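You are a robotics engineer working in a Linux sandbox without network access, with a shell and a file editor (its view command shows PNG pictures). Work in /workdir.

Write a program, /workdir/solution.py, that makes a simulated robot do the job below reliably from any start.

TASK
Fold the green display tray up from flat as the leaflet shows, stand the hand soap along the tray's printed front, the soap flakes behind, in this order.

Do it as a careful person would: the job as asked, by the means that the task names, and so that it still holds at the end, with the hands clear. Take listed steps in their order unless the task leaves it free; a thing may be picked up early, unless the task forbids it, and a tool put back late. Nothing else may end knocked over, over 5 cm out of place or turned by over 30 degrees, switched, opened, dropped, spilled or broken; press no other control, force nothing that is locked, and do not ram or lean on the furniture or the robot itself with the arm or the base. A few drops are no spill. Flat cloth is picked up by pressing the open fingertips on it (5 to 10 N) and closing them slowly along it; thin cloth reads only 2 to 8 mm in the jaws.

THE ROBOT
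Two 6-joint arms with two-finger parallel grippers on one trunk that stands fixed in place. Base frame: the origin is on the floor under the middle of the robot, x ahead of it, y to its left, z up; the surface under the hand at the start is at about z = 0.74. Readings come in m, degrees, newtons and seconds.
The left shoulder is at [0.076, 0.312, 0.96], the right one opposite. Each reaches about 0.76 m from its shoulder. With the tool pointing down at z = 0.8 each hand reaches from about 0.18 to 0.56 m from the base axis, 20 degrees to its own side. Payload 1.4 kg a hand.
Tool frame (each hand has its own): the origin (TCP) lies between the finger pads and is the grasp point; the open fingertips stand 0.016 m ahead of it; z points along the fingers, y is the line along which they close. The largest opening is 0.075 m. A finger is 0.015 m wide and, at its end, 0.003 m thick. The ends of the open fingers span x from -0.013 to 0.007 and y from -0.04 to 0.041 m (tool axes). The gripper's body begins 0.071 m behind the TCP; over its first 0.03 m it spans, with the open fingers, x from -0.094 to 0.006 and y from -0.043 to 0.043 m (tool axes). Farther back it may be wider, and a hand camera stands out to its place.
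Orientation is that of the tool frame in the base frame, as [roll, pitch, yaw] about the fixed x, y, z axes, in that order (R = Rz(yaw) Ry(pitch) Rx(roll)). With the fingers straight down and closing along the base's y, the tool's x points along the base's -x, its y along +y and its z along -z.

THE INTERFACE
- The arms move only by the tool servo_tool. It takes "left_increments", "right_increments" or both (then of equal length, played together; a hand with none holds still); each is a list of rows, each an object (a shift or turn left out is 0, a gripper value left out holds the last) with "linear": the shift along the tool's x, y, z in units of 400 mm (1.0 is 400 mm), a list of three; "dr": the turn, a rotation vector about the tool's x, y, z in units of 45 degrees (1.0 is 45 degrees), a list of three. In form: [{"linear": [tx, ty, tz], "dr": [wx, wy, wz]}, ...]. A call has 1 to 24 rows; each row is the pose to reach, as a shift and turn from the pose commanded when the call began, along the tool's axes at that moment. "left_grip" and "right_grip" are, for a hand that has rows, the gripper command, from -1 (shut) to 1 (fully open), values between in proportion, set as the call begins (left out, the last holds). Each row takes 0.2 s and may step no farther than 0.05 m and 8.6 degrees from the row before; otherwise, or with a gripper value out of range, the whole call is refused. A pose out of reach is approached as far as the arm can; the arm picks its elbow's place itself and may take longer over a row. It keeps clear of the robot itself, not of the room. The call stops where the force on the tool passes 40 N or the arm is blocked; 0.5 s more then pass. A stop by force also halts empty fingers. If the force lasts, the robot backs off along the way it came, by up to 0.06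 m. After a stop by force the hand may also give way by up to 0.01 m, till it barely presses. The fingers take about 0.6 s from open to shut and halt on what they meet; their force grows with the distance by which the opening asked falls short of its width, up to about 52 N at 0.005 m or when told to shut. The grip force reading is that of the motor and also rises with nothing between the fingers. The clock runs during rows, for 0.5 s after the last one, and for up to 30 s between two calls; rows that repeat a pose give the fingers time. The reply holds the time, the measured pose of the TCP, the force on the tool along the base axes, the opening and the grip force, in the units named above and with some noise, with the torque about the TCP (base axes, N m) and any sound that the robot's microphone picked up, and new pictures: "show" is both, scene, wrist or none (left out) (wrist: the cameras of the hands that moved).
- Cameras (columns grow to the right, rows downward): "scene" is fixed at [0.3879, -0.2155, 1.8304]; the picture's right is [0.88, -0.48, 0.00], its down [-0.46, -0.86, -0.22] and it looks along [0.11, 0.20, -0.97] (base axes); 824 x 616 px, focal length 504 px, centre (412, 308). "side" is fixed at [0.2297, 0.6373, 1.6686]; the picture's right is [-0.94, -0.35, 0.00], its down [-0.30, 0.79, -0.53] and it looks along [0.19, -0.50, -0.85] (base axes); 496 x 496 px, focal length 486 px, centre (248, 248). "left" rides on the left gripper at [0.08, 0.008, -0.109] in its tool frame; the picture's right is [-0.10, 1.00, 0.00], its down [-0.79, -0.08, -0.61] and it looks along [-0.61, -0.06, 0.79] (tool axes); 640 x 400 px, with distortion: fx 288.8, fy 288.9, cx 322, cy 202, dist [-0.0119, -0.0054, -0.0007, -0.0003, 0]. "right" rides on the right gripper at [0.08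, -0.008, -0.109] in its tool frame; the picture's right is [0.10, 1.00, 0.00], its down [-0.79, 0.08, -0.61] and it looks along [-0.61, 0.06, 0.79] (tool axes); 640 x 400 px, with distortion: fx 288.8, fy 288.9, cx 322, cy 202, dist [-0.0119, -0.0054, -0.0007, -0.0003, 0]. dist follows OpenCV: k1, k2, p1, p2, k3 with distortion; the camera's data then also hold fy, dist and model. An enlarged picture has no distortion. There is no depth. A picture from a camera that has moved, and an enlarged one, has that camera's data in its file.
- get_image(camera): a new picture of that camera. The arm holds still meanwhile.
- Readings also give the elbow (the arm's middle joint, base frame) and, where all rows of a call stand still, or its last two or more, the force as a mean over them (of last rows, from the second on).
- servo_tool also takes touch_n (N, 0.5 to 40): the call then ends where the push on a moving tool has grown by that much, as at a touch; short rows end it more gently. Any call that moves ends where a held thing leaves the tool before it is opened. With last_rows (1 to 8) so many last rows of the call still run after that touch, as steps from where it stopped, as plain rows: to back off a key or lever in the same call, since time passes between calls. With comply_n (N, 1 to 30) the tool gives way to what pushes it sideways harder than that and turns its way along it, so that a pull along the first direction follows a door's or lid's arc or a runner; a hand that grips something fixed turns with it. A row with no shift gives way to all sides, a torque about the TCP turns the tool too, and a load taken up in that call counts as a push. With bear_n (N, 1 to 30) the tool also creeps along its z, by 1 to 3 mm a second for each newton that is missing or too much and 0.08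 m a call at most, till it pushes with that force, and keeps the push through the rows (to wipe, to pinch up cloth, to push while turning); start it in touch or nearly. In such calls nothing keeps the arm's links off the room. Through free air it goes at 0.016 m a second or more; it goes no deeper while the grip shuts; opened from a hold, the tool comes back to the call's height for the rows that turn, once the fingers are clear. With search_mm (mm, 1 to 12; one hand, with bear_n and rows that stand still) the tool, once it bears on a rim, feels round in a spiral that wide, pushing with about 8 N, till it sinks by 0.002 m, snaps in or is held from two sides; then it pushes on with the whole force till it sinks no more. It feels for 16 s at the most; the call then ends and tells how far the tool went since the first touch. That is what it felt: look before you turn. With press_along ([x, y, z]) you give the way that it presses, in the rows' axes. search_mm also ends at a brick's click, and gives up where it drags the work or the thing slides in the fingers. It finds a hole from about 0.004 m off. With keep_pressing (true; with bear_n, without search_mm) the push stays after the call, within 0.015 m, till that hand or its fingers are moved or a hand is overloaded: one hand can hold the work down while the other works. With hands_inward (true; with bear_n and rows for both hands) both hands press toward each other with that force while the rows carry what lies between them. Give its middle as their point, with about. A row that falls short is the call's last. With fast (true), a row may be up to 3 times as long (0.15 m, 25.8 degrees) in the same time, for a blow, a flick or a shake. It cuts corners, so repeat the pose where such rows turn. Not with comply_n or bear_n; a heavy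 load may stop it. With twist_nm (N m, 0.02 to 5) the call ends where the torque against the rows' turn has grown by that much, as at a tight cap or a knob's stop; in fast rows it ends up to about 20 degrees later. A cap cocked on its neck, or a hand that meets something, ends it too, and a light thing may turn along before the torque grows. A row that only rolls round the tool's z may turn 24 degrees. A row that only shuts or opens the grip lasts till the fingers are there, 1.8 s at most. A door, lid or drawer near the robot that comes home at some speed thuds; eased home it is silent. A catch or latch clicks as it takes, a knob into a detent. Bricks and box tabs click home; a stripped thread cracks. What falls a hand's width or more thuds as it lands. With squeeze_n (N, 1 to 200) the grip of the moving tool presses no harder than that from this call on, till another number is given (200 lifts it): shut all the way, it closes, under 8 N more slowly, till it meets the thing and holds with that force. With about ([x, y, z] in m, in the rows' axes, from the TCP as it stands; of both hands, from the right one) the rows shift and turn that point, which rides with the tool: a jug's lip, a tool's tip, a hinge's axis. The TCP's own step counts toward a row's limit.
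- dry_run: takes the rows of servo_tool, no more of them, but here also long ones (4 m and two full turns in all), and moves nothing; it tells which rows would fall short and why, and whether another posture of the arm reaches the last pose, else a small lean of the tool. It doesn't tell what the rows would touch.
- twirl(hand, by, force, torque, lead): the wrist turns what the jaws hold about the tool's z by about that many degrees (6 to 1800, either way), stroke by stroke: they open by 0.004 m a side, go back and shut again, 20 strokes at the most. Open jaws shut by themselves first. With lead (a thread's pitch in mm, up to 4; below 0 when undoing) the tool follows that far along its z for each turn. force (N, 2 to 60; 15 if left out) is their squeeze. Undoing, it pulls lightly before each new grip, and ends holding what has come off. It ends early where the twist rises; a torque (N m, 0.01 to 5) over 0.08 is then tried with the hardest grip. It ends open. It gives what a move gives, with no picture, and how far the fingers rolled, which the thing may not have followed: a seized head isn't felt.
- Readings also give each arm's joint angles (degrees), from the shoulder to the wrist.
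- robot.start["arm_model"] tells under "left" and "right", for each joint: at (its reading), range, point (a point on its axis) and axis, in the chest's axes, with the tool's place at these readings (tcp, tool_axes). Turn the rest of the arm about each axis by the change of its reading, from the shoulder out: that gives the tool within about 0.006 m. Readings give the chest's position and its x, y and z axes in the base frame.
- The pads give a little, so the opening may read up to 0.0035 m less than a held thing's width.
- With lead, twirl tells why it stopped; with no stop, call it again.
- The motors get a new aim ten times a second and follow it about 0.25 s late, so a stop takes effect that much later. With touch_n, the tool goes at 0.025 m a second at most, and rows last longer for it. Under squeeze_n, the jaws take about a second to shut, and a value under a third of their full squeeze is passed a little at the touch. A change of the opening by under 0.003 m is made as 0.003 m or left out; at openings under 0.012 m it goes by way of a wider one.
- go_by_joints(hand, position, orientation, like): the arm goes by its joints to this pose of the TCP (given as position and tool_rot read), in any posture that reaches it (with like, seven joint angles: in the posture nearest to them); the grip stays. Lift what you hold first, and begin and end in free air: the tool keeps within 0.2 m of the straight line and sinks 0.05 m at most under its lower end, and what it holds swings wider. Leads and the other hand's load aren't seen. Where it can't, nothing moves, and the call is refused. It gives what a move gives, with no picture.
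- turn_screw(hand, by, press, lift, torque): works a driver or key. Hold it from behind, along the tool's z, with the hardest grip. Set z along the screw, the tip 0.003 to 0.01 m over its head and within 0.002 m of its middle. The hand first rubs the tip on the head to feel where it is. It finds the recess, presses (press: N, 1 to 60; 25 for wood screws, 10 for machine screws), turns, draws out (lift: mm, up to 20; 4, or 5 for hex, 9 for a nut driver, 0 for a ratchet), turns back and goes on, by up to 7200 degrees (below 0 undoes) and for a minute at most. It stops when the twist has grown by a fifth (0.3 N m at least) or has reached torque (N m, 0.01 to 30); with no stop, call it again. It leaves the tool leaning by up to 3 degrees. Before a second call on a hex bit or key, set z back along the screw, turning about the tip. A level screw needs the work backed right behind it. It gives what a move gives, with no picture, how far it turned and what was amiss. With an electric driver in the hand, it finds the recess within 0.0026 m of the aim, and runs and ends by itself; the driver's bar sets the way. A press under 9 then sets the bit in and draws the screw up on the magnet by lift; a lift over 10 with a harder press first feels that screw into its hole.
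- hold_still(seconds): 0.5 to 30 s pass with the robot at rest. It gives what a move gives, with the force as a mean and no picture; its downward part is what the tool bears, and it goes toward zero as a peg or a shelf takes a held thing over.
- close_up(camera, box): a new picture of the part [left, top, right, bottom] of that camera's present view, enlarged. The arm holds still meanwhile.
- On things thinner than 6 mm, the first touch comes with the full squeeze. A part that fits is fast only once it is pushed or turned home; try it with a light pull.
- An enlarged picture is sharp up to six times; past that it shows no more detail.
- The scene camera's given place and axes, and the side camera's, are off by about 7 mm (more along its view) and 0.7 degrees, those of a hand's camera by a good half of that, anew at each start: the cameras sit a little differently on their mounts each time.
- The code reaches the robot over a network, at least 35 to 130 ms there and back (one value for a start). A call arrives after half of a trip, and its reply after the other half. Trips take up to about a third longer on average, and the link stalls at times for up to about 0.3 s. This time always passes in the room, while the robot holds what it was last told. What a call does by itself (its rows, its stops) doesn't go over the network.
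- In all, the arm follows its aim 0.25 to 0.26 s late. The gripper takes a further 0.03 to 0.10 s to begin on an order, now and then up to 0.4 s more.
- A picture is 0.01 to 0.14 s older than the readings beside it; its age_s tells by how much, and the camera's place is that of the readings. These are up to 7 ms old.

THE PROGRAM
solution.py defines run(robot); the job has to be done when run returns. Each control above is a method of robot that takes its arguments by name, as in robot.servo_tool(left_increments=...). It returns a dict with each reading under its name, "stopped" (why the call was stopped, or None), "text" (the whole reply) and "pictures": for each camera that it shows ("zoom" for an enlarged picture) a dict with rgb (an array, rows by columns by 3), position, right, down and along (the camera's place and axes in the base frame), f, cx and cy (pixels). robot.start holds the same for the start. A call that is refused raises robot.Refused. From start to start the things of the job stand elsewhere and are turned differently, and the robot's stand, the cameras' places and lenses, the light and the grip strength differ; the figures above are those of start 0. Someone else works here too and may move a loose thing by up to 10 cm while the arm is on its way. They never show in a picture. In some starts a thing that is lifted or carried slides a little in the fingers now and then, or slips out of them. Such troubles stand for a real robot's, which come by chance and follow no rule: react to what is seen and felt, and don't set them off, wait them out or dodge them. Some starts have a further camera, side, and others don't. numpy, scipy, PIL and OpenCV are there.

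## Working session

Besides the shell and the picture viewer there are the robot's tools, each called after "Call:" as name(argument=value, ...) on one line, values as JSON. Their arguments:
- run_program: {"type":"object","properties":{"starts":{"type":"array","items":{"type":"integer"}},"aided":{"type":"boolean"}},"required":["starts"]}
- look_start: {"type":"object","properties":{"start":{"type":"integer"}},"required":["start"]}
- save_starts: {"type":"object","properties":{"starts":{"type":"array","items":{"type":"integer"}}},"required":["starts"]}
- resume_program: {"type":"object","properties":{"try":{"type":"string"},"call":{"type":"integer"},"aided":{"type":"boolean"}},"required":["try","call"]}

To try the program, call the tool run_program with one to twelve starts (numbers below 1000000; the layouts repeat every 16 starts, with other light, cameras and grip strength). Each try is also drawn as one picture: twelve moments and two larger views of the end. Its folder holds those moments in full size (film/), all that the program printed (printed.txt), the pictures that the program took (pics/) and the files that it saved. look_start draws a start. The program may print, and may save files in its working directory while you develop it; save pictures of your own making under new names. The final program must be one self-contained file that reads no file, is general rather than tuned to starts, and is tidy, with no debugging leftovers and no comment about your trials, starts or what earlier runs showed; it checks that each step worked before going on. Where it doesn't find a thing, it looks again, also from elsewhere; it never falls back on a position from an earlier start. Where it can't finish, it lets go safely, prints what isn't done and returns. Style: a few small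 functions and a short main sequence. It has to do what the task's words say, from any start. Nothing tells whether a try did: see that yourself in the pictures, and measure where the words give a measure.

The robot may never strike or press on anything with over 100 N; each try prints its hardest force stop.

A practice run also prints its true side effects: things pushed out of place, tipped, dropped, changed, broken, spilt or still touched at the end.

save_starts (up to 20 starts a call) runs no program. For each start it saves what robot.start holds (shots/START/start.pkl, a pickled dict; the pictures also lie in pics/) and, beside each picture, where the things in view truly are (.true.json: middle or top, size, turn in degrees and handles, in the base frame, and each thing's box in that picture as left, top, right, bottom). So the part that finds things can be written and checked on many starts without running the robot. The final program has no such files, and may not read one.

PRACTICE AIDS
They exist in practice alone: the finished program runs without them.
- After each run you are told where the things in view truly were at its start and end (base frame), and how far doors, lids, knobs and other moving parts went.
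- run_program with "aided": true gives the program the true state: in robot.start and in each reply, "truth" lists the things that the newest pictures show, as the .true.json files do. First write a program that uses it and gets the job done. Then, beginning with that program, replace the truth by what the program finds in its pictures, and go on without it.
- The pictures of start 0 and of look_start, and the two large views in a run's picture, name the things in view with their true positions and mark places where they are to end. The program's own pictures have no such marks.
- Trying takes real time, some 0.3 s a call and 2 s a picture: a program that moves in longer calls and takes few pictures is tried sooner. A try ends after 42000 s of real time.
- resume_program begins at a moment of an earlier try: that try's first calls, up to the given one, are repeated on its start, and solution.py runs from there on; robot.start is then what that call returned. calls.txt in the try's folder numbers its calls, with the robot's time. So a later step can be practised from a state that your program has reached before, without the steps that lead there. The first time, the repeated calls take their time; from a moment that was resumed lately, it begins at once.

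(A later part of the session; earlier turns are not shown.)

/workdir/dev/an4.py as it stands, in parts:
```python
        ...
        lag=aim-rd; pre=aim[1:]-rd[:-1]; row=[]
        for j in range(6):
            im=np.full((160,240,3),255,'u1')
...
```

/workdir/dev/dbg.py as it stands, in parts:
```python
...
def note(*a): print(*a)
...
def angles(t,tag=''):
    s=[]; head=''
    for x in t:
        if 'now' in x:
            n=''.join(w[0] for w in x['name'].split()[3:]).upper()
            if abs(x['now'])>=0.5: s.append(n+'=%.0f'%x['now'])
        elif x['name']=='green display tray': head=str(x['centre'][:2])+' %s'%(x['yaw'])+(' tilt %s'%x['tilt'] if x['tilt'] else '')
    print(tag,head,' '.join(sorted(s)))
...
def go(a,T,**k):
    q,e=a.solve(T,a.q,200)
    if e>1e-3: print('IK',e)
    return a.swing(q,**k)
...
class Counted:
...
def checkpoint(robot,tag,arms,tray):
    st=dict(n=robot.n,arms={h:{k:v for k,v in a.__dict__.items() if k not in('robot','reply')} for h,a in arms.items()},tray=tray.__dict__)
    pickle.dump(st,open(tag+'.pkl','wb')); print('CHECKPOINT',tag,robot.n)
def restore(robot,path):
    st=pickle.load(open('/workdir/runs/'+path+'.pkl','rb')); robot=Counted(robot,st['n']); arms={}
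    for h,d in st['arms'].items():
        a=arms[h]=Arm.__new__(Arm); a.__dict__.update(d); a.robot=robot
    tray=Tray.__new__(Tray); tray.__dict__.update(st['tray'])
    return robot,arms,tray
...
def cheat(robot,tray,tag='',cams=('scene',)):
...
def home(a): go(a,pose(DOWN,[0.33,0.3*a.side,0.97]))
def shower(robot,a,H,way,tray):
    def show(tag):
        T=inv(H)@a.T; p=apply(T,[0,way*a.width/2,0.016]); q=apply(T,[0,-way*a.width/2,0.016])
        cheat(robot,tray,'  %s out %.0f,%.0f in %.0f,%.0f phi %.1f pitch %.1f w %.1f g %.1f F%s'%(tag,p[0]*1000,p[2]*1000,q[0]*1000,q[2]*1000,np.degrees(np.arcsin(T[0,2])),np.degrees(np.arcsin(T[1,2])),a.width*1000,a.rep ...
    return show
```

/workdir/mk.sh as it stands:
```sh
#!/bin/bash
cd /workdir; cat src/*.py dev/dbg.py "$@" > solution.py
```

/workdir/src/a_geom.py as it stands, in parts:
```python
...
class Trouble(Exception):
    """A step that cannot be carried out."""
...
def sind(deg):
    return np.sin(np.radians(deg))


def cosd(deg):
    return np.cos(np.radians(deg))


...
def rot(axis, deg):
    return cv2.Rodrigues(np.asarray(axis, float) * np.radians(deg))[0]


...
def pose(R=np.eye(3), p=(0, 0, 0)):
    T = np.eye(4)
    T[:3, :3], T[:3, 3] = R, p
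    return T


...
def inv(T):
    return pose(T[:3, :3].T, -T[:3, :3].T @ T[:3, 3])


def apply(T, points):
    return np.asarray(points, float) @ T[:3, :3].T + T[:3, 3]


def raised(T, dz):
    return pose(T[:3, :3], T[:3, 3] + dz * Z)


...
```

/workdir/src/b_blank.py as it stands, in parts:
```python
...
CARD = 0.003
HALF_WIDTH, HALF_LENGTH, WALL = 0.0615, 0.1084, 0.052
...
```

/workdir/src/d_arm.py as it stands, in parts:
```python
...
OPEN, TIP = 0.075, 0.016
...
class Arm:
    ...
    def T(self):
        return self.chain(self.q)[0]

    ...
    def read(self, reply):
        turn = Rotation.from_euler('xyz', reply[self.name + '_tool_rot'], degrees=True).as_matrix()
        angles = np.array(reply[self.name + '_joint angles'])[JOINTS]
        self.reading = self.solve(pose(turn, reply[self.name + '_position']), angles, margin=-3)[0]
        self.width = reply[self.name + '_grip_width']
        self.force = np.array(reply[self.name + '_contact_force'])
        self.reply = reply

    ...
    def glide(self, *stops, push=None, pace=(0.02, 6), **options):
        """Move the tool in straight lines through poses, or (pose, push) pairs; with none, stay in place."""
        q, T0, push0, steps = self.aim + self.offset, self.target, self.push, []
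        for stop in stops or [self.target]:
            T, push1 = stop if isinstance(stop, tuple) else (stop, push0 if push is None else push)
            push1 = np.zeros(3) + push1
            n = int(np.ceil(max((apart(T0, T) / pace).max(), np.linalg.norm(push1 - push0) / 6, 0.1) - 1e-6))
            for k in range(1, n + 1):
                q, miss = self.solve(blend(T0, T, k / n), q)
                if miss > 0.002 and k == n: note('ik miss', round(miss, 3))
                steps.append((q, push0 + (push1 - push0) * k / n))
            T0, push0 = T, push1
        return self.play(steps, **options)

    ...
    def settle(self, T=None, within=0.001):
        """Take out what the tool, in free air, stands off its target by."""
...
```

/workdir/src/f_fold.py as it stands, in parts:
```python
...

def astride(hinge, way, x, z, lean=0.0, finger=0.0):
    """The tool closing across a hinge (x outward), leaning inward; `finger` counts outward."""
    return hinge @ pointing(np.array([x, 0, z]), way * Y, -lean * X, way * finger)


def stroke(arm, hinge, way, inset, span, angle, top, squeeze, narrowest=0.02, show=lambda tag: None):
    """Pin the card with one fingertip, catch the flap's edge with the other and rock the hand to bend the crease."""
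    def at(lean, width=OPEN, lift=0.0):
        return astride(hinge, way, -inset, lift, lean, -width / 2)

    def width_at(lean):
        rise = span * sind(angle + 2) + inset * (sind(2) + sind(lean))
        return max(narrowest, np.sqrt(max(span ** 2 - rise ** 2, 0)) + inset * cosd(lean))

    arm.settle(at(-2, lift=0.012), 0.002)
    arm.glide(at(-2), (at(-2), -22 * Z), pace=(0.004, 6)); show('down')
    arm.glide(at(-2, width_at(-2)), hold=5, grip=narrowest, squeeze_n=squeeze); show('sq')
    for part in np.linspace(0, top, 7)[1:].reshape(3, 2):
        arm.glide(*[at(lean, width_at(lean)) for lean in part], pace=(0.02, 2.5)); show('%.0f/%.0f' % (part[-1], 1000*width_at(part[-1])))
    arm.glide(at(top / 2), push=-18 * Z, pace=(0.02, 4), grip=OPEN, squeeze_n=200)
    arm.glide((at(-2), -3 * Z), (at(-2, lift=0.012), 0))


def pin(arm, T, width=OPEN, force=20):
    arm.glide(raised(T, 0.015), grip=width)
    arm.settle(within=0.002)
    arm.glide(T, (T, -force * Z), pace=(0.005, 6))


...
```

```bash
cd /workdir && python3 - <<'EOF'
s=open('src/f_fold.py').read()
a=s.index('def stroke'); b=s.index('def pin(')
s=s[:a]+'''def stroke(arm, hinge, way, span, show=lambda tag: None):
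    """Pin the card with one fingertip, catch the flap's edge with the other and rock the hand to bend the crease."""
    inset = OPEN - span - 0.007

    def at(lean, width=OPEN, lift=0.0):
        return astride(hinge, way, -inset, lift, lean, -width / 2)

    arm.settle(at(-2, lift=0.012), 0.002)
    arm.glide(at(-2), (at(-2), -17 * Z), pace=(0.004, 6))
    arm.glide(at(-2, span + inset), hold=5, grip=0.04, squeeze_n=10); show('sq')
    arm.glide(at(18, arm.width - 0.002), pace=(0.02, 2.5)); show('top')
    arm.glide(at(8), push=-14 * Z, pace=(0.02, 4), grip=OPEN, squeeze_n=200)
    arm.glide((at(-2), -3 * Z), (at(-2, lift=0.012), 0))


def pinch_up(arm, hinge, way, span, angle, lean, show=lambda tag: None):
    """Shut the fingers on a flap that has begun to rise, which stands it up between them, and roll it inward."""
    depth = min(span * sind(angle), 0.028)

    def at(angle):
        width = depth * cosd(angle) / sind(angle) + CARD
        return astride(hinge, way, span * cosd(angle) + CARD / 2, span * sind(angle) - depth, 0, width / 2)

    def rolled(lean):
        return astride(hinge, way, -(span - depth) * sind(lean), (span - depth) * cosd(lean), lean)

    start = at(angle)
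    arm.settle(raised(start, 0.012), 0.002)
    arm.glide(start, (start, -5 * Z), pace=(0.004, 6)); show('down')
    arm.glide(hold=3, grip=0, squeeze_n=22); show('sq')
    for part in np.linspace(angle, 90, 10)[1:].reshape(3, 3):
        arm.glide(*map(at, part), push=-3 * Z, pace=(0.004, 6)); show('%.0f' % part[-1])
    if lean:
        for part in np.linspace(0, lean, 5)[1:].reshape(2, 2):
            arm.glide(*map(rolled, part), push=-5 * Z, pace=(0.01, 4)); show('roll %.0f' % part[-1])
        arm.glide(rolled(lean / 2), rolled(0), push=-2 * Z); show('back')
    arm.glide(raised(arm.target, 0.003), push=0, grip=OPEN, squeeze_n=200, hold=2)
    arm.glide(raised(arm.target, 0.04))


'''+s[b:]
open('src/f_fold.py','w').write(s)
EOF
cat > dev/x6.py <<'EOF'
def run(robot):
    robot,arms,tray=restore(robot,'030_start9/cal')
    for h,s,top in (('right',-1,32),('left',1,48)):
        a=arms[h]; c=a.side; way=c*s; name=('wall',s)
        def hinge(u=0.05): return tray.T@pose(np.c_[s*X,s*Y,Z],(s*HALF_WIDTH,u*c,CARD))
        go(a,astride(hinge(),way,0.02,0.12))
        for k in range(5):
            th=tray.angles[name]
            if th>55: break
            print('step',k); show=shower(robot,a,hinge(),way,tray)
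            if th<8: stroke(a,hinge(),way,WALL,show)
            else: pinch_up(a,hinge(),way,WALL,th,top if th>30 else 0,show)
            cheat(robot,tray,'',('scene',h))
        a.glide(raised(a.target,0.1)); home(a); cheat(robot,tray,'',('scene','side')); checkpoint(robot,'wall'+h,arms,tray)
EOF
./mk.sh dev/x6.py
```

```text
(no output)
```

Call:
resume_program(try="runs/030_start9", call=26, aided=true)

```text
start 9: the program ran to its end; ended at 228 s after 154 calls; force stops 0; side effects: none; picture: runs/033_start9/film.png
truly, at the start (base frame, m): green display tray middle [0.363, 0.035, 0.741], turned -83.0 degrees; hand soap box middle [0.301, 0.449, 0.78], turned 45.0 degrees; hand soap box middle [0.436, 0.372, 0.78], turned 161.0 degrees; hand soap box middle [0.543, 0.295, 0.78], turned -22.0 degrees; soap flakes box middle [0.421, -0.271, 0.802], turned 110.0 degrees; soap flakes box middle [0.526, -0.168, 0.802], turned -174.0 degrees; green display tray right inner wall middle [0.386, -0.158, 0.741], turned to 0.0 degrees (shut 90.0, open 0.0); green display tray left inner wall middle [0.341, 0.227, 0.741], turned to 0.0 degrees (shut 90.0, open 0.0); green display tray right wall top middle [0.383, -0.129, 0.741], turned to 0.0 degrees (shut 90.0, open 0.0); green display tray right front ear middle [0.293, -0.107, 0.741], turned to 0.0 degrees (shut 90.0, open 0.0); green display tray left wall top middle [0.344, 0.198, 0.741], turned to 0.0 degrees (shut 90.0, open 0.0); green display tray right outer wall middle [0.379, -0.1, 0.741], turned to 0.0 degrees (shut 90.0, open 0.0); green display tray left outer wall middle [0.348, 0.169, 0.741], turned to 0.0 degrees (shut 90.0, open 0.0)
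truly, at the end (base frame, m): green display tray middle [0.299, 0.043, 0.741], turned -85.0 degrees; hand soap box middle [0.301, 0.449, 0.78], turned 45.0 degrees; hand soap box middle [0.436, 0.372, 0.78], turned 161.0 degrees; hand soap box middle [0.543, 0.295, 0.78], turned -22.0 degrees; soap flakes box middle [0.421, -0.271, 0.802], turned 110.0 degrees; soap flakes box middle [0.543, -0.171, 0.802], turned -179.0 degrees; green display tray left inner wall middle [0.281, 0.237, 0.742], turned to 0.0 degrees (shut 90.0, open 0.0); green display tray left wall top middle [0.284, 0.207, 0.742], turned to -0.0 degrees (shut 90.0, open 0.0); green display tray left back ear middle [0.373, 0.183, 0.746], turned to -0.2 degrees (shut 90.0, open 0.0); green display tray left outer wall middle [0.287, 0.178, 0.742], turned to 0.0 degrees (shut 90.0, open 0.0); green display tray right inner wall middle [0.318, -0.15, 0.742], turned to 0.4 degrees (shut 90.0, open 0.0); green display tray right wall top middle [0.315, -0.121, 0.742], turned to 0.3 degrees (shut 90.0, open 0.0); green display tray left front ear middle [0.201, 0.167, 0.745], turned to -0.2 degrees (shut 90.0, open 0.0); green display tray right outer wall middle [0.312, -0.091, 0.742], turned to 0.0 degrees (shut 90.0, open 0.0); green display tray right front ear middle [0.226, -0.096, 0.745], turned to -0.2 degrees (shut 90.0, open 0.0); green display tray right back ear middle [0.398, -0.08, 0.746], turned to 0.0 degrees (shut 90.0, open 0.0)
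truly, parts that move: green display tray right inner wall turns from 90 (shut) to 0 (open) degrees: 0 at the start, 0 to 0.4 on the way, 0.4 at the end; green display tray left inner wall turns from 90 (shut) to 0 (open) degrees: 0 at the start, 0 to 0.1 on the way, 0 at the end; green display tray right wall top turns from 90 (shut) to 0 (open) degrees: 0 at the start, 0 to 0.5 on the way, 0.3 at the end; green display tray right front ear turns from 90 (shut) to 0 (open) degrees: 0 at the start, -0.2 to 0 on the way, -0.2 at the end; green display tray left wall top turns from 90 (shut) to 0 (open) degrees: 0 at the start, 0 to 0.1 on the way, -0 at the end; green display tray right outer wall turns from 90 (shut) to 0 (open) degrees: 0 at the start, -1.3 to 1 on the way, 0 at the end; green display tray left outer wall turns from 90 (shut) to 0 (open) degrees: 0 at the start, 0 to 0.4 on the way, 0 at the end; green display tray left front ear turns from 90 (shut) to 0 (open) degrees: 0 at the start, -0.3 to 0 on the way, -0.2 at the end

 [0.425, 0.042] -86.0 BW=1 FW=9 RBE=0 ROW=1 RWT=0
 [0.425, 0.042] -86.0 FW=9 ROW=1 RWT=0
CHECKPOINT wallright 100
IK 0.012130443183469198
step 0
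  sq out 52,-4 in -17,-2 phi -2.2 pitch -1.7 w 69.1 g 12.5 F[ 4. -1. 16.] [0.425, 0.043] -86.0 BW=1 FW=9 RBE=0 ROW=1 RWT=0
  top out 44,17 in -17,-1 phi 17.0 pitch -2.4 w 63.4 g 10.2 F[ 6. -1. 16.] [0.424, 0.042] -86.0 BW=25 FW=9 RBE=0 ROW=1 RWT=0
 [0.424, 0.042] -86.0 BW=7 FW=9 RBE=0 ROW=1 RWT=0
step 1
  sq out 52,-4 in -18,-2 phi -2.2 pitch -0.4 w 70.4 g 13.3 F[ 7. -4. 17.] [0.425, 0.042] -86.0 BW=8 FW=9 RBE=0 ROW=1 RWT=0
  top out 44,17 in -18,-1 phi 16.3 pitch -1.7 w 64.6 g 9.3 F[ 6. -0. 18.] [0.423, 0.042] -86.0 BW=32 FW=9 ROW=1
 [0.423, 0.042] -86.0 BW=10 FW=9 ROW=1
step 2
  down out 63,-1 in -12,-1 phi -0.1 pitch -0.1 w 74.9 g 0.0 F[ 1.  1. 10.] [0.423, 0.042] -86.0 BW=10 FW=9 ROW=1
  sq out 48,2 in 8,2 phi 0.5 pitch 0.0 w 39.7 g 19.0 F[ 6. -3. 11.] [0.42, 0.041] -86.0 BW=15 FW=9
  37 out 39,15 in 20,16 phi -1.5 pitch 0.9 w 18.2 g 16.9 F[ 3. -1. -0.] [0.413, 0.043] -86.0 BW=26 FW=9
  63 out 26,28 in 11,29 phi -1.5 pitch 0.8 w 15.0 g 18.8 F[11. -6. -1.] [0.402, 0.045] -86.0 tilt 4 BW=26 FW=9
  90 out 3,35 in -10,35 phi -1.2 pitch 0.7 w 13.8 g 19.5 F[ 7. -3. -0.] [0.382, 0.044] -86.0 tilt 7 BW=26 FW=9
 [0.38, 0.045] -86.0 BW=11 FW=9
step 3
  down out 63,-1 in -12,-1 phi -0.1 pitch -0.1 w 74.9 g 0.1 F[ 0. -1.  8.] [0.38, 0.045] -86.0 BW=11 FW=9
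  sq out 47,2 in 8,2 phi 0.4 pitch 0.1 w 39.4 g 18.2 F[-0. -0. 11.] [0.378, 0.044] -85.0 BW=16 FW=9
  37 out 40,15 in 21,15 phi -1.1 pitch 0.8 w 19.5 g 18.8 F[ 8. -5. -1.] [0.372, 0.044] -86.0 BW=28 FW=9
  64 out 25,30 in 10,31 phi -1.1 pitch 0.7 w 15.7 g 18.3 F[ 9. -6. -0.] [0.361, 0.047] -86.0 tilt 5 BW=28 FW=9
  90 out 4,38 in -11,38 phi -1.2 pitch 0.7 w 14.4 g 19.2 F[ 9. -3.  1.] [0.341, 0.045] -86.0 tilt 8 BW=27 FW=9
 [0.339, 0.045] -85.0 BW=11 FW=9
step 4
  down out 62,-1 in -12,-1 phi -0.1 pitch -0.2 w 74.9 g 0.0 F[ 3. -0.  9.] [0.339, 0.045] -85.0 BW=11 FW=9
  sq out 48,2 in 7,2 phi 0.6 pitch 0.1 w 40.3 g 18.3 F[ 4. -3. 11.] [0.337, 0.044] -85.0 BW=16 FW=9
  37 out 40,17 in 21,18 phi -0.9 pitch 0.7 w 19.5 g 17.3 F[ 8. -4. -1.] [0.332, 0.044] -85.0 tilt 1 BW=27 FW=9
  64 out 24,33 in 9,33 phi -1.1 pitch 0.7 w 15.4 g 19.4 F[ 7. -3. -1.] [0.319, 0.046] -85.0 tilt 6 BW=28 FW=9
  90 out 5,38 in -10,38 phi -0.8 pitch 0.5 w 14.4 g 19.0 F[ 7. -3.  0.] [0.301, 0.043] -85.0 tilt 8 BW=28 FW=9
 [0.299, 0.043] -85.0 BW=11 FW=9
 [0.299, 0.043] -85.0 
CHECKPOINT wallleft 180
```

```bash
cd /workdir && head -30 runs/033_start9/printed.txt | cut -c1-150
```

```text
step 0
  sq out 55,-6 in -14,-3 phi -2.3 pitch 1.5 w 68.5 g 10.5 F[-7. -3. 18.] [0.363, 0.034] -83.0 
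  top out 29,7 in -11,-4 phi 16.4 pitch 0.9 w 41.0 g 0.1 F[-1. -1. 18.] [0.362, 0.035] -83.0 FW=5
 [0.362, 0.035] -83.0 FW=5
step 1
  sq out 55,-5 in -13,-3 phi -1.8 pitch 1.2 w 68.2 g 13.4 F[-6. -3. 18.] [0.362, 0.035] -83.0 FW=6
  top out 49,15 in -13,-4 phi 17.3 pitch 1.9 w 64.3 g 8.1 F[-8. -4. 17.] [0.362, 0.035] -83.0 FW=26
 [0.362, 0.035] -83.0 FW=9
step 2
  down out 65,-1 in -10,-2 phi 0.4 pitch 0.1 w 74.9 g 0.1 F[1. 2. 9.] [0.362, 0.035] -83.0 FW=9
  sq out 50,-0 in 8,-1 phi 0.3 pitch 0.1 w 42.2 g 17.9 F[ 0.  4. 10.] [0.365, 0.037] -83.0 FW=12
  36 out 41,16 in 37,16 phi 0.9 pitch 0.3 w 3.5 g 0.1 F[-1.  1. -4.] [0.364, 0.035] -83.0 FW=9
  63 out 27,30 in 27,30 phi 1.0 pitch 0.4 w 0.0 g 38.0 F[-4. -5.  1.] [0.364, 0.035] -83.0 FW=9
  90 out 4,38 in 4,38 phi 0.8 pitch 0.1 w 0.0 g 38.6 F[-5. -5.  2.] [0.364, 0.035] -83.0 FW=9
 [0.364, 0.035] -83.0 FW=9
step 3
  down out 64,-2 in -11,-2 phi -0.1 pitch 0.2 w 74.9 g 0.0 F[-0. -1.  7.] [0.364, 0.035] -83.0 FW=9
  sq out 49,-0 in 10,0 phi -0.5 pitch 1.0 w 39.4 g 19.3 F[-1.  0.  9.] [0.367, 0.036] -83.0 FW=12
  36 out 42,19 in 25,20 phi -0.7 pitch 0.8 w 16.6 g 16.1 F[-1. -1. -2.] [0.371, 0.035] -83.0 tilt 2 BW=2 FW=23
  63 out 21,34 in 21,34 phi -0.3 pitch 0.9 w 0.0 g 16.2 F[-2. -3.  1.] [0.39, 0.038] -83.0 BW=1 FW=9
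  90 out 1,39 in 1,39 phi -0.4 pitch 0.9 w 0.0 g 16.4 F[-6. -5.  2.] [0.39, 0.038] -83.0 BW=1 FW=9
 [0.39, 0.038] -83.0 BW=1 FW=9
step 4
  down out 64,-2 in -10,-2 phi 0.3 pitch 0.0 w 74.6 g 0.1 F[-2. -1.  8.] [0.39, 0.038] -83.0 BW=1 FW=9
  sq out 50,-0 in 8,-1 phi 0.5 pitch 0.1 w 42.2 g 19.3 F[-2.  0. 11.] [0.392, 0.039] -83.0 BW=1 FW=12
  36 out 43,18 in 25,18 phi -0.2 pitch -0.2 w 17.3 g 18.0 F[-1.  2. -4.] [0.396, 0.039] -83.0 tilt 2 BW=2 FW=23
  63 out 32,34 in 18,34 phi 1.0 pitch -0.1 w 14.4 g 19.2 F[-7. -5.  1.] [0.405, 0.039] -84.0 tilt 6 BW=3 FW=24 ROW=-1
  90 out 13,40 in -0,40 phi 1.1 pitch -0.1 w 13.4 g 19.1 F[-5. -4.  2.] [0.423, 0.041] -85.0 tilt 8 BW=3 FW=24 ROW=-1
 [0.425, 0.042] -86.0 BW=1 FW=9 RBE=0 ROW=1 RWT=0
 [0.425, 0.042] -86.0 FW=9 ROW=1 RWT=0
```

```bash
cd /workdir && python3 - <<'EOF'
s=open('src/f_fold.py').read()
s=s.replace("def stroke(arm, hinge, way, span, show","def stroke(arm, hinge, way, span, top, show").replace("at(18, arm.width - 0.002)","at(top, arm.width - 0.002)")
s=s.replace("grip=0, squeeze_n=22","grip=0, squeeze_n=45")
open('src/f_fold.py','w').write(s)
s=open('dev/x6.py').read()
s=s.replace("if th<8: stroke(a,hinge(),way,WALL,show)","if th<12: stroke(a,hinge(),way,WALL,16 if th<3 else 26,show)").replace("range(5)","range(6)")
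open('dev/x6.py','w').write(s)
EOF
./mk.sh dev/x6.py
```

```text
(no output)
```

Call:
resume_program(try="runs/030_start9", call=26, aided=true)

```text
start 9: the program ran to its end; ended at 181 s after 136 calls; force stops 0; side effects: none; picture: runs/034_start9/film.png
truly, at the start (base frame, m): green display tray middle [0.363, 0.035, 0.741], turned -83.0 degrees; hand soap box middle [0.301, 0.449, 0.78], turned 45.0 degrees; hand soap box middle [0.436, 0.372, 0.78], turned 161.0 degrees; hand soap box middle [0.543, 0.295, 0.78], turned -22.0 degrees; soap flakes box middle [0.421, -0.271, 0.802], turned 110.0 degrees; soap flakes box middle [0.526, -0.168, 0.802], turned -174.0 degrees; green display tray right inner wall middle [0.386, -0.158, 0.741], turned to 0.0 degrees (shut 90.0, open 0.0); green display tray left inner wall middle [0.341, 0.227, 0.741], turned to 0.0 degrees (shut 90.0, open 0.0); green display tray right wall top middle [0.383, -0.129, 0.741], turned to 0.0 degrees (shut 90.0, open 0.0); green display tray right front ear middle [0.293, -0.107, 0.741], turned to 0.0 degrees (shut 90.0, open 0.0); green display tray left wall top middle [0.344, 0.198, 0.741], turned to 0.0 degrees (shut 90.0, open 0.0); green display tray right outer wall middle [0.379, -0.1, 0.741], turned to 0.0 degrees (shut 90.0, open 0.0); green display tray left outer wall middle [0.348, 0.169, 0.741], turned to 0.0 degrees (shut 90.0, open 0.0)
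truly, at the end (base frame, m): green display tray middle [0.421, 0.082, 0.741], turned -73.0 degrees; hand soap box middle [0.301, 0.449, 0.78], turned 45.0 degrees; hand soap box middle [0.436, 0.372, 0.78], turned 161.0 degrees; hand soap box middle [0.545, 0.3, 0.78], turned -23.0 degrees; soap flakes box middle [0.421, -0.271, 0.802], turned 110.0 degrees; soap flakes box middle [0.573, -0.159, 0.802], turned 154.0 degrees; green display tray left inner wall middle [0.366, 0.268, 0.742], turned to -0.0 degrees (shut 90.0, open 0.0); green display tray left front ear middle [0.311, 0.187, 0.762], turned to -0.0 degrees (shut 90.0, open 0.0); green display tray left wall top middle [0.374, 0.24, 0.742], turned to -0.1 degrees (shut 90.0, open 0.0); green display tray left back ear middle [0.454, 0.23, 0.764], turned to -0.6 degrees (shut 90.0, open 0.0); green display tray left outer wall middle [0.383, 0.212, 0.742], turned to 0.6 degrees (shut 90.0, open 0.0); green display tray right front ear middle [0.386, -0.066, 0.762], turned to 0.2 degrees (shut 90.0, open 0.0); green display tray front wall middle [0.347, 0.06, 0.764], turned to 55.6 degrees (shut 90.0, open 0.0); green display tray back wall middle [0.492, 0.103, 0.765], turned to 61.4 degrees (shut 90.0, open 0.0); green display tray right inner wall middle [0.476, -0.104, 0.743], turned to 0.4 degrees (shut 90.0, open 0.0); green display tray right wall top middle [0.468, -0.076, 0.742], turned to 0.7 degrees (shut 90.0, open 0.0)
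truly, parts that move: green display tray right inner wall turns from 90 (shut) to 0 (open) degrees: 0 at the start, 0 to 0.4 on the way, 0.4 at the end; green display tray left inner wall turns from 90 (shut) to 0 (open) degrees: 0 at the start, 0 to 0 on the way, -0 at the end; green display tray right wall top turns from 90 (shut) to 0 (open) degrees: 0 at the start, 0 to 0.7 on the way, 0.7 at the end; green display tray right front ear turns from 90 (shut) to 0 (open) degrees: 0 at the start, 0 to 0.2 on the way, 0.2 at the end; green display tray left wall top turns from 90 (shut) to 0 (open) degrees: 0 at the start, -0.1 to 0 on the way, -0.1 at the end; green display tray right outer wall turns from 90 (shut) to 0 (open) degrees: 0 at the start, 0 to 1.8 on the way, 0.5 at the end; green display tray left outer wall turns from 90 (shut) to 0 (open) degrees: 0 at the start, 0 to 1.5 on the way, 0.6 at the end; green display tray left front ear turns from 90 (shut) to 0 (open) degrees: 0 at the start, 0 to 0 on the way, -0 at the end
 wallright 91
IK 0.03253204897033731
stop left None ['w 13 (row 13: joint 4 at its end (1 is at the shoulder); short by 0.011 m and 3.0 degrees)']
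step 0
  sq out 51,-5 in -16,-3 phi -2.1 pitch -0.5 w 67.5 g 10.2 F[ 5. -0. 18.] [0.465, 0.1] -77.0 BW=2 FW=57 RBE=1 ROW=0 RWT=1
  top out 45,14 in -17,-2 phi 14.8 pitch -1.7 w 64.3 g 7.8 F[ 5. -1. 19.] [0.464, 0.1] -77.0 BW=23 FW=57 RBE=1 ROW=0 RWT=1
 [0.465, 0.1] -77.0 BW=5 FW=57 RBE=1 ROW=0 RWT=1
step 1
  sq out 52,-5 in -19,-3 phi -1.9 pitch -0.0 w 71.7 g 12.3 F[ 8. -2. 17.] [0.466, 0.1] -77.0 BW=6 FW=57 RBE=1 ROW=0 RWT=1
  top out 34,20 in -14,-2 phi 24.7 pitch -1.9 w 53.4 g 5.1 F[ 3.  0. 15.] [0.458, 0.097] -77.0 BW=29 FW=56 RBE=1 RWT=0
 [0.457, 0.096] -76.0 BW=15 FW=56 RBE=1 RWT=0
step 2
  down out 61,-2 in -14,-1 phi -0.4 pitch -0.1 w 74.9 g 0.0 F[ 7. -1. 10.] [0.457, 0.096] -76.0 BW=15 FW=56 RBE=1 RWT=0
  sq out 33,14 in 13,14 phi -0.3 pitch -0.1 w 19.8 g 49.9 F[ 1.  1. 16.] [0.449, 0.092] -76.0 BW=38 FW=56 RBE=1 RWT=0
  40 out 4,36 in 1,37 phi -5.8 pitch 0.1 w 2.6 g 50.4 F[ 4. -4.  9.] [0.451, 0.094] -76.0 BW=82 FW=56 RBE=1 RWT=0
  65 out 1,37 in -1,38 phi -3.7 pitch -0.0 w 2.2 g 50.4 F[ 9. -5.  6.] [0.451, 0.094] -76.0 BW=85 FW=56 RBE=1 RWT=0
  90 out -3,38 in -6,38 phi -1.0 pitch -0.4 w 2.2 g 50.2 F[10. -4.  3.] [0.451, 0.094] -76.0 BW=88 FW=56 RBE=1 RWT=0
 [0.429, 0.085] -73.0 BW=47 FW=56 RBE=1 RWT=0
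step 3
  down out 56,-1 in -19,-1 phi -0.6 pitch 0.7 w 74.9 g 0.1 F[3. 0. 6.] [0.429, 0.085] -73.0 BW=47 FW=56 RBE=1 RWT=0
  sq out 10,-1 in 8,-1 phi -2.5 pitch 1.4 w 2.2 g 49.8 F[-2.  0.  6.] [0.437, 0.088] -73.0 BW=87 FW=56 RBE=1
  61 out 9,6 in 7,6 phi -2.3 pitch 1.3 w 2.2 g 49.8 F[ 9. -4. -0.] [0.436, 0.088] -73.0 tilt 2 BW=85 FW=56 RBE=1
  76 out 5,12 in 3,12 phi -1.5 pitch 1.2 w 2.2 g 50.2 F[10. -3. -1.] [0.432, 0.087] -73.0 tilt 5 BW=83 FW=56 RBE=1
  90 out -4,13 in -6,13 phi -1.5 pitch 1.3 w 2.2 g 50.0 F[10. -3. -2.] [0.423, 0.086] -73.0 tilt 6 BW=82 FW=56 RBE=1
  roll 24 out -24,16 in -26,15 phi 19.6 pitch 0.1 w 2.2 g 49.7 F[ 5. -2.  6.] [0.402, 0.083] -75.0 tilt 7 BW=100 FW=56 LOW=2 RBE=1
  roll 48 out -22,28 in -26,25 phi 44.3 pitch -1.7 w 4.5 g 50.0 F[-7.  4. 31.] [0.406, 0.078] -77.0 tilt 12 BW=116 FW=56 LBE=-0 LOW=1 ROW=1
  back out 1,18 in -1,18 phi 0.0 pitch 0.7 w 2.2 g 49.7 F[-7.  3.  2.] [0.427, 0.085] -74.0 tilt 8 BW=82 FW=56 LBE=-1 LOW=2 ROW=1 RWT=1
 [0.421, 0.082] -73.0 BW=61 FW=56 LBE=-1 LOW=1 ROW=0 RWT=1
 [0.421, 0.082] -73.0 BW=61 FW=56 LBE=-1 LOW=1 RWT=1
CHECKPOINT wallleft 162
```

```bash
cd /workdir && head -34 runs/034_start9/printed.txt | cut -c1-150
```

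```text
step 0
  sq out 55,-6 in -14,-3 phi -2.3 pitch 1.5 w 68.8 g 11.6 F[-6. -2. 18.] [0.363, 0.034] -83.0 
  top out 50,13 in -13,-4 phi 15.3 pitch 2.1 w 65.3 g 10.1 F[-4. -1. 18.] [0.363, 0.034] -83.0 FW=23
 [0.363, 0.034] -83.0 FW=6
step 1
  sq out 56,-6 in -13,-3 phi -2.2 pitch 1.3 w 68.8 g 11.1 F[-5.  0. 19.] [0.362, 0.034] -83.0 FW=6
  top out 43,22 in -11,-5 phi 25.9 pitch 1.9 w 59.8 g 6.4 F[-6. -3. 17.] [0.364, 0.035] -83.0 FW=39
 [0.364, 0.035] -83.0 FW=16
step 2
  down out 64,-1 in -11,-2 phi 0.3 pitch -0.1 w 74.9 g 0.0 F[-1.  1.  9.] [0.364, 0.035] -83.0 FW=16
  sq out 36,14 in 16,14 phi -0.1 pitch 0.1 w 19.8 g 50.1 F[-4.  0. 17.] [0.371, 0.037] -83.0 FW=38
  41 out 7,36 in 5,36 phi -6.3 pitch 0.1 w 2.2 g 49.9 F[-1. -3.  3.] [0.366, 0.038] -83.0 FW=83
  65 out 11,36 in 9,36 phi -2.2 pitch -0.1 w 2.2 g 50.4 F[-5. -3.  5.] [0.356, 0.038] -83.0 FW=87 RBE=1 ROW=1
  90 out 5,36 in 3,36 phi 0.5 pitch 0.1 w 1.9 g 49.5 F[-6. -4.  4.] [0.361, 0.035] -84.0 FW=91 RBE=1 ROW=1
 [0.381, 0.04] -80.0 FW=48 RBE=1 ROW=0
step 3
  down out 65,1 in -9,-0 phi 1.0 pitch 0.9 w 74.6 g 0.1 F[-0. -1.  4.] [0.381, 0.04] -80.0 FW=48 RBE=1 ROW=0
  sq out 19,3 in 16,3 phi -1.6 pitch 1.1 w 2.2 g 49.7 F[-1. -3.  5.] [0.368, 0.038] -82.0 FW=88 RBE=1
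  62 out 16,12 in 13,12 phi -0.9 pitch 1.0 w 2.2 g 49.9 F[-1.  0. -3.] [0.368, 0.04] -81.0 tilt 3 BW=1 FW=86 RBE=1
  76 out 10,19 in 7,19 phi -0.6 pitch 1.1 w 2.2 g 50.0 F[-5. -6.  2.] [0.374, 0.042] -81.0 tilt 6 BW=2 FW=84 RBE=1
  90 out 1,20 in -1,20 phi -0.6 pitch 1.2 w 2.2 g 50.2 F[-5. -5.  3.] [0.382, 0.043] -81.0 tilt 6 BW=2 FW=84 RBE=1
  roll 16 out -10,11 in -12,11 phi 14.9 pitch 0.6 w 2.2 g 50.0 F[-7. -6.  2.] [0.393, 0.049] -82.0 tilt 4 BW=2 FW=101 RBE=1
ik miss 0.088
  roll 32 out -91,9 in -93,9 phi 11.1 pitch -8.9 w 2.2 g 49.5 F[-8. -4. 13.] [0.458, 0.096] -83.0 tilt 2 BW=1 FW=103 RBE=2 ROW=2 RWT=1
ik miss 0.226
ik miss 0.235
stop right stopped in row 5 (right hand): the arm was blocked; the commanded pose is now the measured one []
  back out -81,-4 in -83,-5 phi 12.6 pitch -8.0 w 2.2 g 50.1 F[-8. -8.  3.] [0.456, 0.101] -79.0 BW=1 FW=102 RBE=1 ROW=1 RWT=1
 [0.465, 0.101] -77.0 BW=1 FW=57 RBE=1 ROW=0 RWT=1
ik miss 0.089
 [0.465, 0.101] -77.0 BW=1 FW=57 LBE=0 RWT=1
CHECKPOINT wallright 91
IK 0.03253204897033731
stop left None ['w 13 (row 13: joint 4 at its end (1 is at the shoulder); short by 0.011 m and 3.0 degrees)']
```

```bash
cd /workdir && python3 - <<'EOF'
s=open('src/f_fold.py').read()
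a=s.index('def astride'); b=s.index('def stroke')
s=s[:a]+'''def astride(hinge, way, x, z, lean=0.0, finger=0.0, pitch=0.0):
    """The tool closing across a hinge (x outward), leaning inward and pitched toward its camera."""
    R = rot(Y, -lean) @ rot(X, -way * pitch) @ np.c_[way * Y, way * X, -Z]
    return hinge @ pose(R, (x, 0, z) - R @ (0, way * finger, TIP))


'''+s[b:]
a=s.index('def pinch_up'); b=s.index('def pin(')
s=s[:a]+'''def pinch_up(arm, hinge, way, span, angle, show=lambda tag: None):
    """Shut the fingers on a flap that has begun to rise, which stands it up between them."""
    depth = span * sind(angle)
    start = astride(hinge, way, span * cosd(angle) + CARD / 2 - min(span * cosd(angle), 0.05) / 2, 0)
    arm.settle(raised(start, 0.012), 0.002)
    arm.glide(start, (start, -5 * Z), pace=(0.004, 6)); show('down')
    arm.glide(hold=3, grip=0, squeeze_n=45); show('sq')
    for share in (0.6, 1):
        if arm.width > 2 * CARD:
            arm.glide(astride(hinge, way, 0.02, share * (span - depth)), push=-3 * Z, pace=(0.004, 6)); show('rise')


def let_go(arm, height=0.04):
    arm.glide(arm.T, push=0, grip=OPEN, squeeze_n=200, hold=2)
    arm.glide(raised(arm.target, height))


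def roll_over(arm, hinge, way, lean, pitch, show=lambda tag: None):
    """Take a half-raised wall deep between the fingers and roll it inward past upright."""
    start = astride(hinge, way, 0.012, 0.016, pitch=pitch)
    arm.settle(raised(start, 0.045), 0.003)
    arm.glide(start)
    arm.glide(hold=4, grip=0, squeeze_n=45); show('sq')
    x, _, radius = apply(inv(hinge) @ arm.T, TIP * Z)

    def at(lean):
        return astride(hinge, way, 0.01 - radius * sind(lean), radius * cosd(lean), lean, pitch=pitch)

    arm.glide(at(0), push=-9 * Z); show('up')
    arm.glide(*map(at, np.linspace(0, lean, 6)), pace=(0.01, 4), hold=2); show('roll')
    arm.glide(*map(at, np.linspace(lean, -12, 6)), push=-3 * Z); show('back')


'''+s[b:]
open('src/f_fold.py','w').write(s)
s=open('src/d_arm.py').read()
s=s.replace("                if miss > 0.002 and k == n: note('ik miss', round(miss, 3))\n","                if miss > 0.004:\n                    raise Trouble(f'the {self.name} arm cannot reach that far')\n")
open('src/d_arm.py','w').write(s)
EOF
cat > dev/x6.py <<'EOF'
def run(robot):
    robot,arms,tray=restore(robot,'030_start9/cal')
    for h,s,top,pitch in (('right',-1,42,25),('left',1,50,0)):
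        a=arms[h]; c=a.side; way=c*s; name=('wall',s)
        def hinge(u=0.055): return tray.T@pose(np.c_[s*X,s*Y,Z],(s*HALF_WIDTH,u*c,CARD))
        go(a,astride(hinge(),way,0.02,0.12))
        for k in range(6):
            th=tray.angles[name]
            if th>62: break
            print('step',k); show=shower(robot,a,hinge(),way,tray)
            if th<12: stroke(a,hinge(),way,WALL,16 if th<3 else 25,show)
            elif th<38: pinch_up(a,hinge(),way,WALL,th,show); let_go(a)
            else: roll_over(a,hinge(),way,top,pitch,show); let_go(a)
            cheat(robot,tray,'',('scene',h))
        a.glide(raised(a.target,0.1)); home(a); cheat(robot,tray,'',('scene','side')); checkpoint(robot,'wall'+h,arms,tray)
EOF
./mk.sh dev/x6.py
```

```text
(no output)
```

Call:
resume_program(try="runs/030_start9", call=26, aided=true)

```text
start 9: the program crashed; ended at 174 s after 121 calls; force stops 0; side effects: soap tray back is still touched; picture: runs/035_start9/film.png
truly, at the start (base frame, m): green display tray middle [0.363, 0.035, 0.741], turned -83.0 degrees; hand soap box middle [0.301, 0.449, 0.78], turned 45.0 degrees; hand soap box middle [0.436, 0.372, 0.78], turned 161.0 degrees; hand soap box middle [0.543, 0.295, 0.78], turned -22.0 degrees; soap flakes box middle [0.421, -0.271, 0.802], turned 110.0 degrees; soap flakes box middle [0.526, -0.168, 0.802], turned -174.0 degrees; green display tray right inner wall middle [0.386, -0.158, 0.741], turned to 0.0 degrees (shut 90.0, open 0.0); green display tray left inner wall middle [0.341, 0.227, 0.741], turned to 0.0 degrees (shut 90.0, open 0.0); green display tray right wall top middle [0.383, -0.129, 0.741], turned to 0.0 degrees (shut 90.0, open 0.0); green display tray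 right front ear middle [0.293, -0.107, 0.741], turned to 0.0 degrees (shut 90.0, open 0.0); green display tray left wall top middle [0.344, 0.198, 0.741], turned to 0.0 degrees (shut 90.0, open 0.0); green display tray right outer wall middle [0.379, -0.1, 0.741], turned to 0.0 degrees (shut 90.0, open 0.0); green display tray left outer wall middle [0.348, 0.169, 0.741], turned to 0.0 degrees (shut 90.0, open 0.0)
truly, at the end (base frame, m): green display tray middle [0.407, 0.032, 0.741], turned -93.0 degrees; hand soap box middle [0.301, 0.449, 0.78], turned 45.0 degrees; hand soap box middle [0.436, 0.372, 0.78], turned 161.0 degrees; hand soap box middle [0.543, 0.295, 0.78], turned -22.0 degrees; soap flakes box middle [0.421, -0.271, 0.802], turned 110.0 degrees; soap flakes box middle [0.539, -0.178, 0.802], turned -177.0 degrees; green display tray back wall middle [0.448, 0.03, 0.759], turned to 140.3 degrees (shut 90.0, open 0.0); green display tray left back ear middle [0.457, 0.162, 0.76], turned to -6.6 degrees (shut 90.0, open 0.0); green display tray left outer wall middle [0.414, 0.167, 0.741], turned to 0.0 degrees (shut 90.0, open 0.0); green display tray front wall middle [0.335, 0.036, 0.766], turned to 66.9 degrees (shut 90.0, open 0.0); green display tray left wall top middle [0.415, 0.197, 0.742], turned to 0.0 degrees (shut 90.0, open 0.0); green display tray left front ear middle [0.342, 0.167, 0.765], turned to -0.4 degrees (shut 90.0, open 0.0); green display tray left inner wall middle [0.416, 0.226, 0.742], turned to -0.0 degrees (shut 90.0, open 0.0); green display tray right back ear middle [0.445, -0.102, 0.76], turned to -6.6 degrees (shut 90.0, open 0.0); green display tray right outer wall middle [0.401, -0.103, 0.742], turned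 to 0.0 degrees (shut 90.0, open 0.0); green display tray right front ear middle [0.33, -0.096, 0.765], turned to 0.3 degrees (shut 90.0, open 0.0)
truly, parts that move: green display tray right inner wall turns from 90 (shut) to 0 (open) degrees: 0 at the start, -0.1 to 0 on the way, -0 at the end; green display tray left inner wall turns from 90 (shut) to 0 (open) degrees: 0 at the start, 0 to 0 on the way, -0 at the end; green display tray right wall top turns from 90 (shut) to 0 (open) degrees: 0 at the start, -0.1 to 0 on the way, 0 at the end; green display tray right front ear turns from 90 (shut) to 0 (open) degrees: 0 at the start, 0 to 1.3 on the way, 0.3 at the end; green display tray left wall top turns from 90 (shut) to 0 (open) degrees: 0 at the start, 0 to 0 on the way, 0 at the end; green display tray right outer wall turns from 90 (shut) to 0 (open) degrees: 0 at the start, 0 to 0.8 on the way, 0 at the end; green display tray left outer wall turns from 90 (shut) to 0 (open) degrees: 0 at the start, 0 to 0.8 on the way, 0 at the end; green display tray left front ear turns from 90 (shut) to 0 (open) degrees: 0 at the start, -0.4 to 0.2 on the way, -0.4 at the end
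OW=1
  roll out -26,19 in -28,18 phi 34.2 pitch -26.4 w 2.2 g 50.3 F[-6. -1. 11.] [0.445, 0.035] -96.0 BW=1 FW=129 RBE=0 RFE=0
  back out 24,33 in 22,33 phi -9.3 pitch -26.4 w 2.2 g 50.1 F[3. 1. 2.] [0.419, 0.034] -95.0 BW=1 FW=80 LOW=1 RBE=0
 [0.419, 0.034] -95.0 BW=1 FW=68 LOW=1 RBE=0
 [0.419, 0.034] -95.0 FW=68 LBE=1 LOW=1
CHECKPOINT wallright 100
IK 0.03173399104167272
step 0
  sq out 53,-4 in -18,-2 phi -2.2 pitch -0.5 w 71.0 g 6.7 F[ 6. -3. 16.] [0.42, 0.034] -95.0 BW=1 FW=68 LBE=1 LOW=1 RBE=0
  top out 47,16 in -20,-2 phi 14.9 pitch -1.6 w 69.1 g 8.6 F[ 6. -2. 17.] [0.42, 0.034] -95.0 BW=25 FW=68 LBE=1 LOW=1 RBE=0
 [0.42, 0.034] -95.0 BW=6 FW=68 LBE=1 LOW=1 RBE=0
step 1
  sq out 54,-4 in -16,-2 phi -1.7 pitch 0.1 w 70.4 g 13.1 F[ 2. -0. 16.] [0.421, 0.034] -95.0 BW=7 FW=68 LBE=1 LOW=1 RBE=0
  top out 41,24 in -19,-2 phi 23.3 pitch -1.2 w 65.3 g 8.3 F[ 4. -1. 18.] [0.421, 0.034] -95.0 BW=42 FW=68 LBE=1 LOW=1 RBE=0
 [0.421, 0.034] -95.0 BW=17 FW=68 LBE=1 LOW=1 RBE=0
step 2
  down out 61,-1 in -14,-1 phi -0.3 pitch 0.2 w 74.9 g 0.0 F[ 7. -5. 12.] [0.421, 0.034] -95.0 BW=17 FW=68 LBE=1 LOW=1 RBE=0
  sq out 36,15 in 15,15 phi 0.3 pitch 0.4 w 20.5 g 50.8 F[ 1. -1. 16.] [0.415, 0.033] -95.0 BW=40 FW=67 LBE=1 LOW=0
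  rise out 1,37 in -1,37 phi -4.0 pitch 0.5 w 2.2 g 50.2 F[ 7. -5.  6.] [0.415, 0.033] -95.0 BW=84 FW=67 LBE=1 LOW=0
 [0.401, 0.03] -92.0 BW=42 FW=67 LBE=1
step 3
  sq out 0,30 in -2,31 phi -2.1 pitch 1.0 w 2.2 g 49.8 F[-4.  0. 10.] [0.397, 0.031] -91.0 BW=87 FW=67 LBE=1 ROW=1
  up out -0,31 in -2,31 phi -2.3 pitch 0.7 w 2.2 g 49.5 F[ 6. -5.  7.] [0.397, 0.031] -91.0 BW=87 FW=67 LBE=1 ROW=1
  roll out -19,19 in -20,17 phi 50.3 pitch 0.5 w 2.2 g 49.9 F[-4. -1. 17.] [0.407, 0.032] -93.0 BW=140 FW=67 LBE=-6 RBE=-6
Traceback (most recent call last):
  File "solution.py", line 703, in run
    else: roll_over(a,hinge(),way,top,pitch,show); let_go(a)
          ~~~~~~~~~^^^^^^^^^^^^^^^^^^^^^^^^^^^^^^
  File "solution.py", line 605, in roll_over
    arm.glide(*map(at, np.linspace(lean, -12, 6)), push=-3 * Z); show('back')
    ~~~~~~~~~^^^^^^^^^^^^^^^^^^^^^^^^^^^^^^^^^^^^^^^^^^^^^^^^^^
  File "solution.py", line 474, in glide
    raise Trouble(f'the {self.name} arm cannot reach that far')
<run_path>.Trouble: the left arm cannot reach that far
```

```bash
cd /workdir && head -24 runs/035_start9/printed.txt | cut -c1-150
```

```text
step 0
  sq out 55,-6 in -15,-3 phi -2.1 pitch 1.7 w 69.8 g 13.1 F[-5. -2. 19.] [0.363, 0.034] -83.0 
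  top out 27,5 in -10,-4 phi 14.0 pitch 1.1 w 39.0 g 0.0 F[-3. -3. 15.] [0.361, 0.035] -83.0 FW=6
 [0.361, 0.035] -83.0 FW=6
step 1
  sq out 55,-6 in -15,-3 phi -2.4 pitch 1.4 w 69.4 g 7.3 F[-4. -2. 18.] [0.361, 0.035] -83.0 FW=6
  top out 42,19 in -8,-5 phi 25.1 pitch 2.0 w 54.7 g 6.9 F[-5. -2. 16.] [0.365, 0.036] -83.0 FW=33
 [0.365, 0.036] -83.0 FW=15
step 2
  down out 66,-1 in -9,-2 phi 0.5 pitch 0.1 w 74.6 g 0.1 F[1. 2. 9.] [0.365, 0.036] -83.0 FW=15
  sq out 29,-2 in 29,-2 phi 0.2 pitch -0.1 w 0.0 g 36.0 F[-1.  0. 10.] [0.382, 0.042] -81.0 tilt 12 FW=11 LOW=0 RFE=1 ROW=0
 [0.417, 0.024] -92.0 FW=11 RFE=1 ROW=0
step 3
  sq out 54,-7 in -12,-4 phi -2.3 pitch 1.9 w 65.3 g 11.7 F[-6. -2. 18.] [0.417, 0.024] -92.0 FW=12 RFE=1 ROW=0
  top out 42,18 in -9,-5 phi 24.6 pitch 2.6 w 56.0 g 6.8 F[-8. -4. 18.] [0.419, 0.024] -92.0 FW=43 RFE=1
 [0.419, 0.024] -92.0 FW=17 RFE=1
step 4
  down out 65,-2 in -10,-2 phi 0.4 pitch 0.2 w 74.9 g 0.0 F[-0.  1.  8.] [0.419, 0.024] -92.0 FW=17 RFE=1
  sq out 36,14 in 17,15 phi -0.4 pitch 0.3 w 18.6 g 50.1 F[-3.  0. 17.] [0.425, 0.025] -92.0 FW=41 RFE=1
  rise out 2,35 in 0,36 phi -4.9 pitch 0.2 w 2.2 g 50.1 F[-2. -3.  3.] [0.424, 0.025] -92.0 FW=84 RFE=1
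 [0.434, 0.026] -95.0 FW=42 RFE=1
step 5
  sq out -9,31 in -11,32 phi -3.9 pitch -28.2 w 2.2 g 49.7 F[ 1. -1. 10.] [0.451, 0.037] -96.0 BW=1 FW=86 RBE=0 RFE=1 ROW=1
  up out -5,32 in -8,32 phi -2.9 pitch -27.5 w 2.2 g 49.5 F[ 2. -0.  1.] [0.448, 0.036] -96.0 BW=1 FW=87 RBE=0 RFE=1 ROW=1
```

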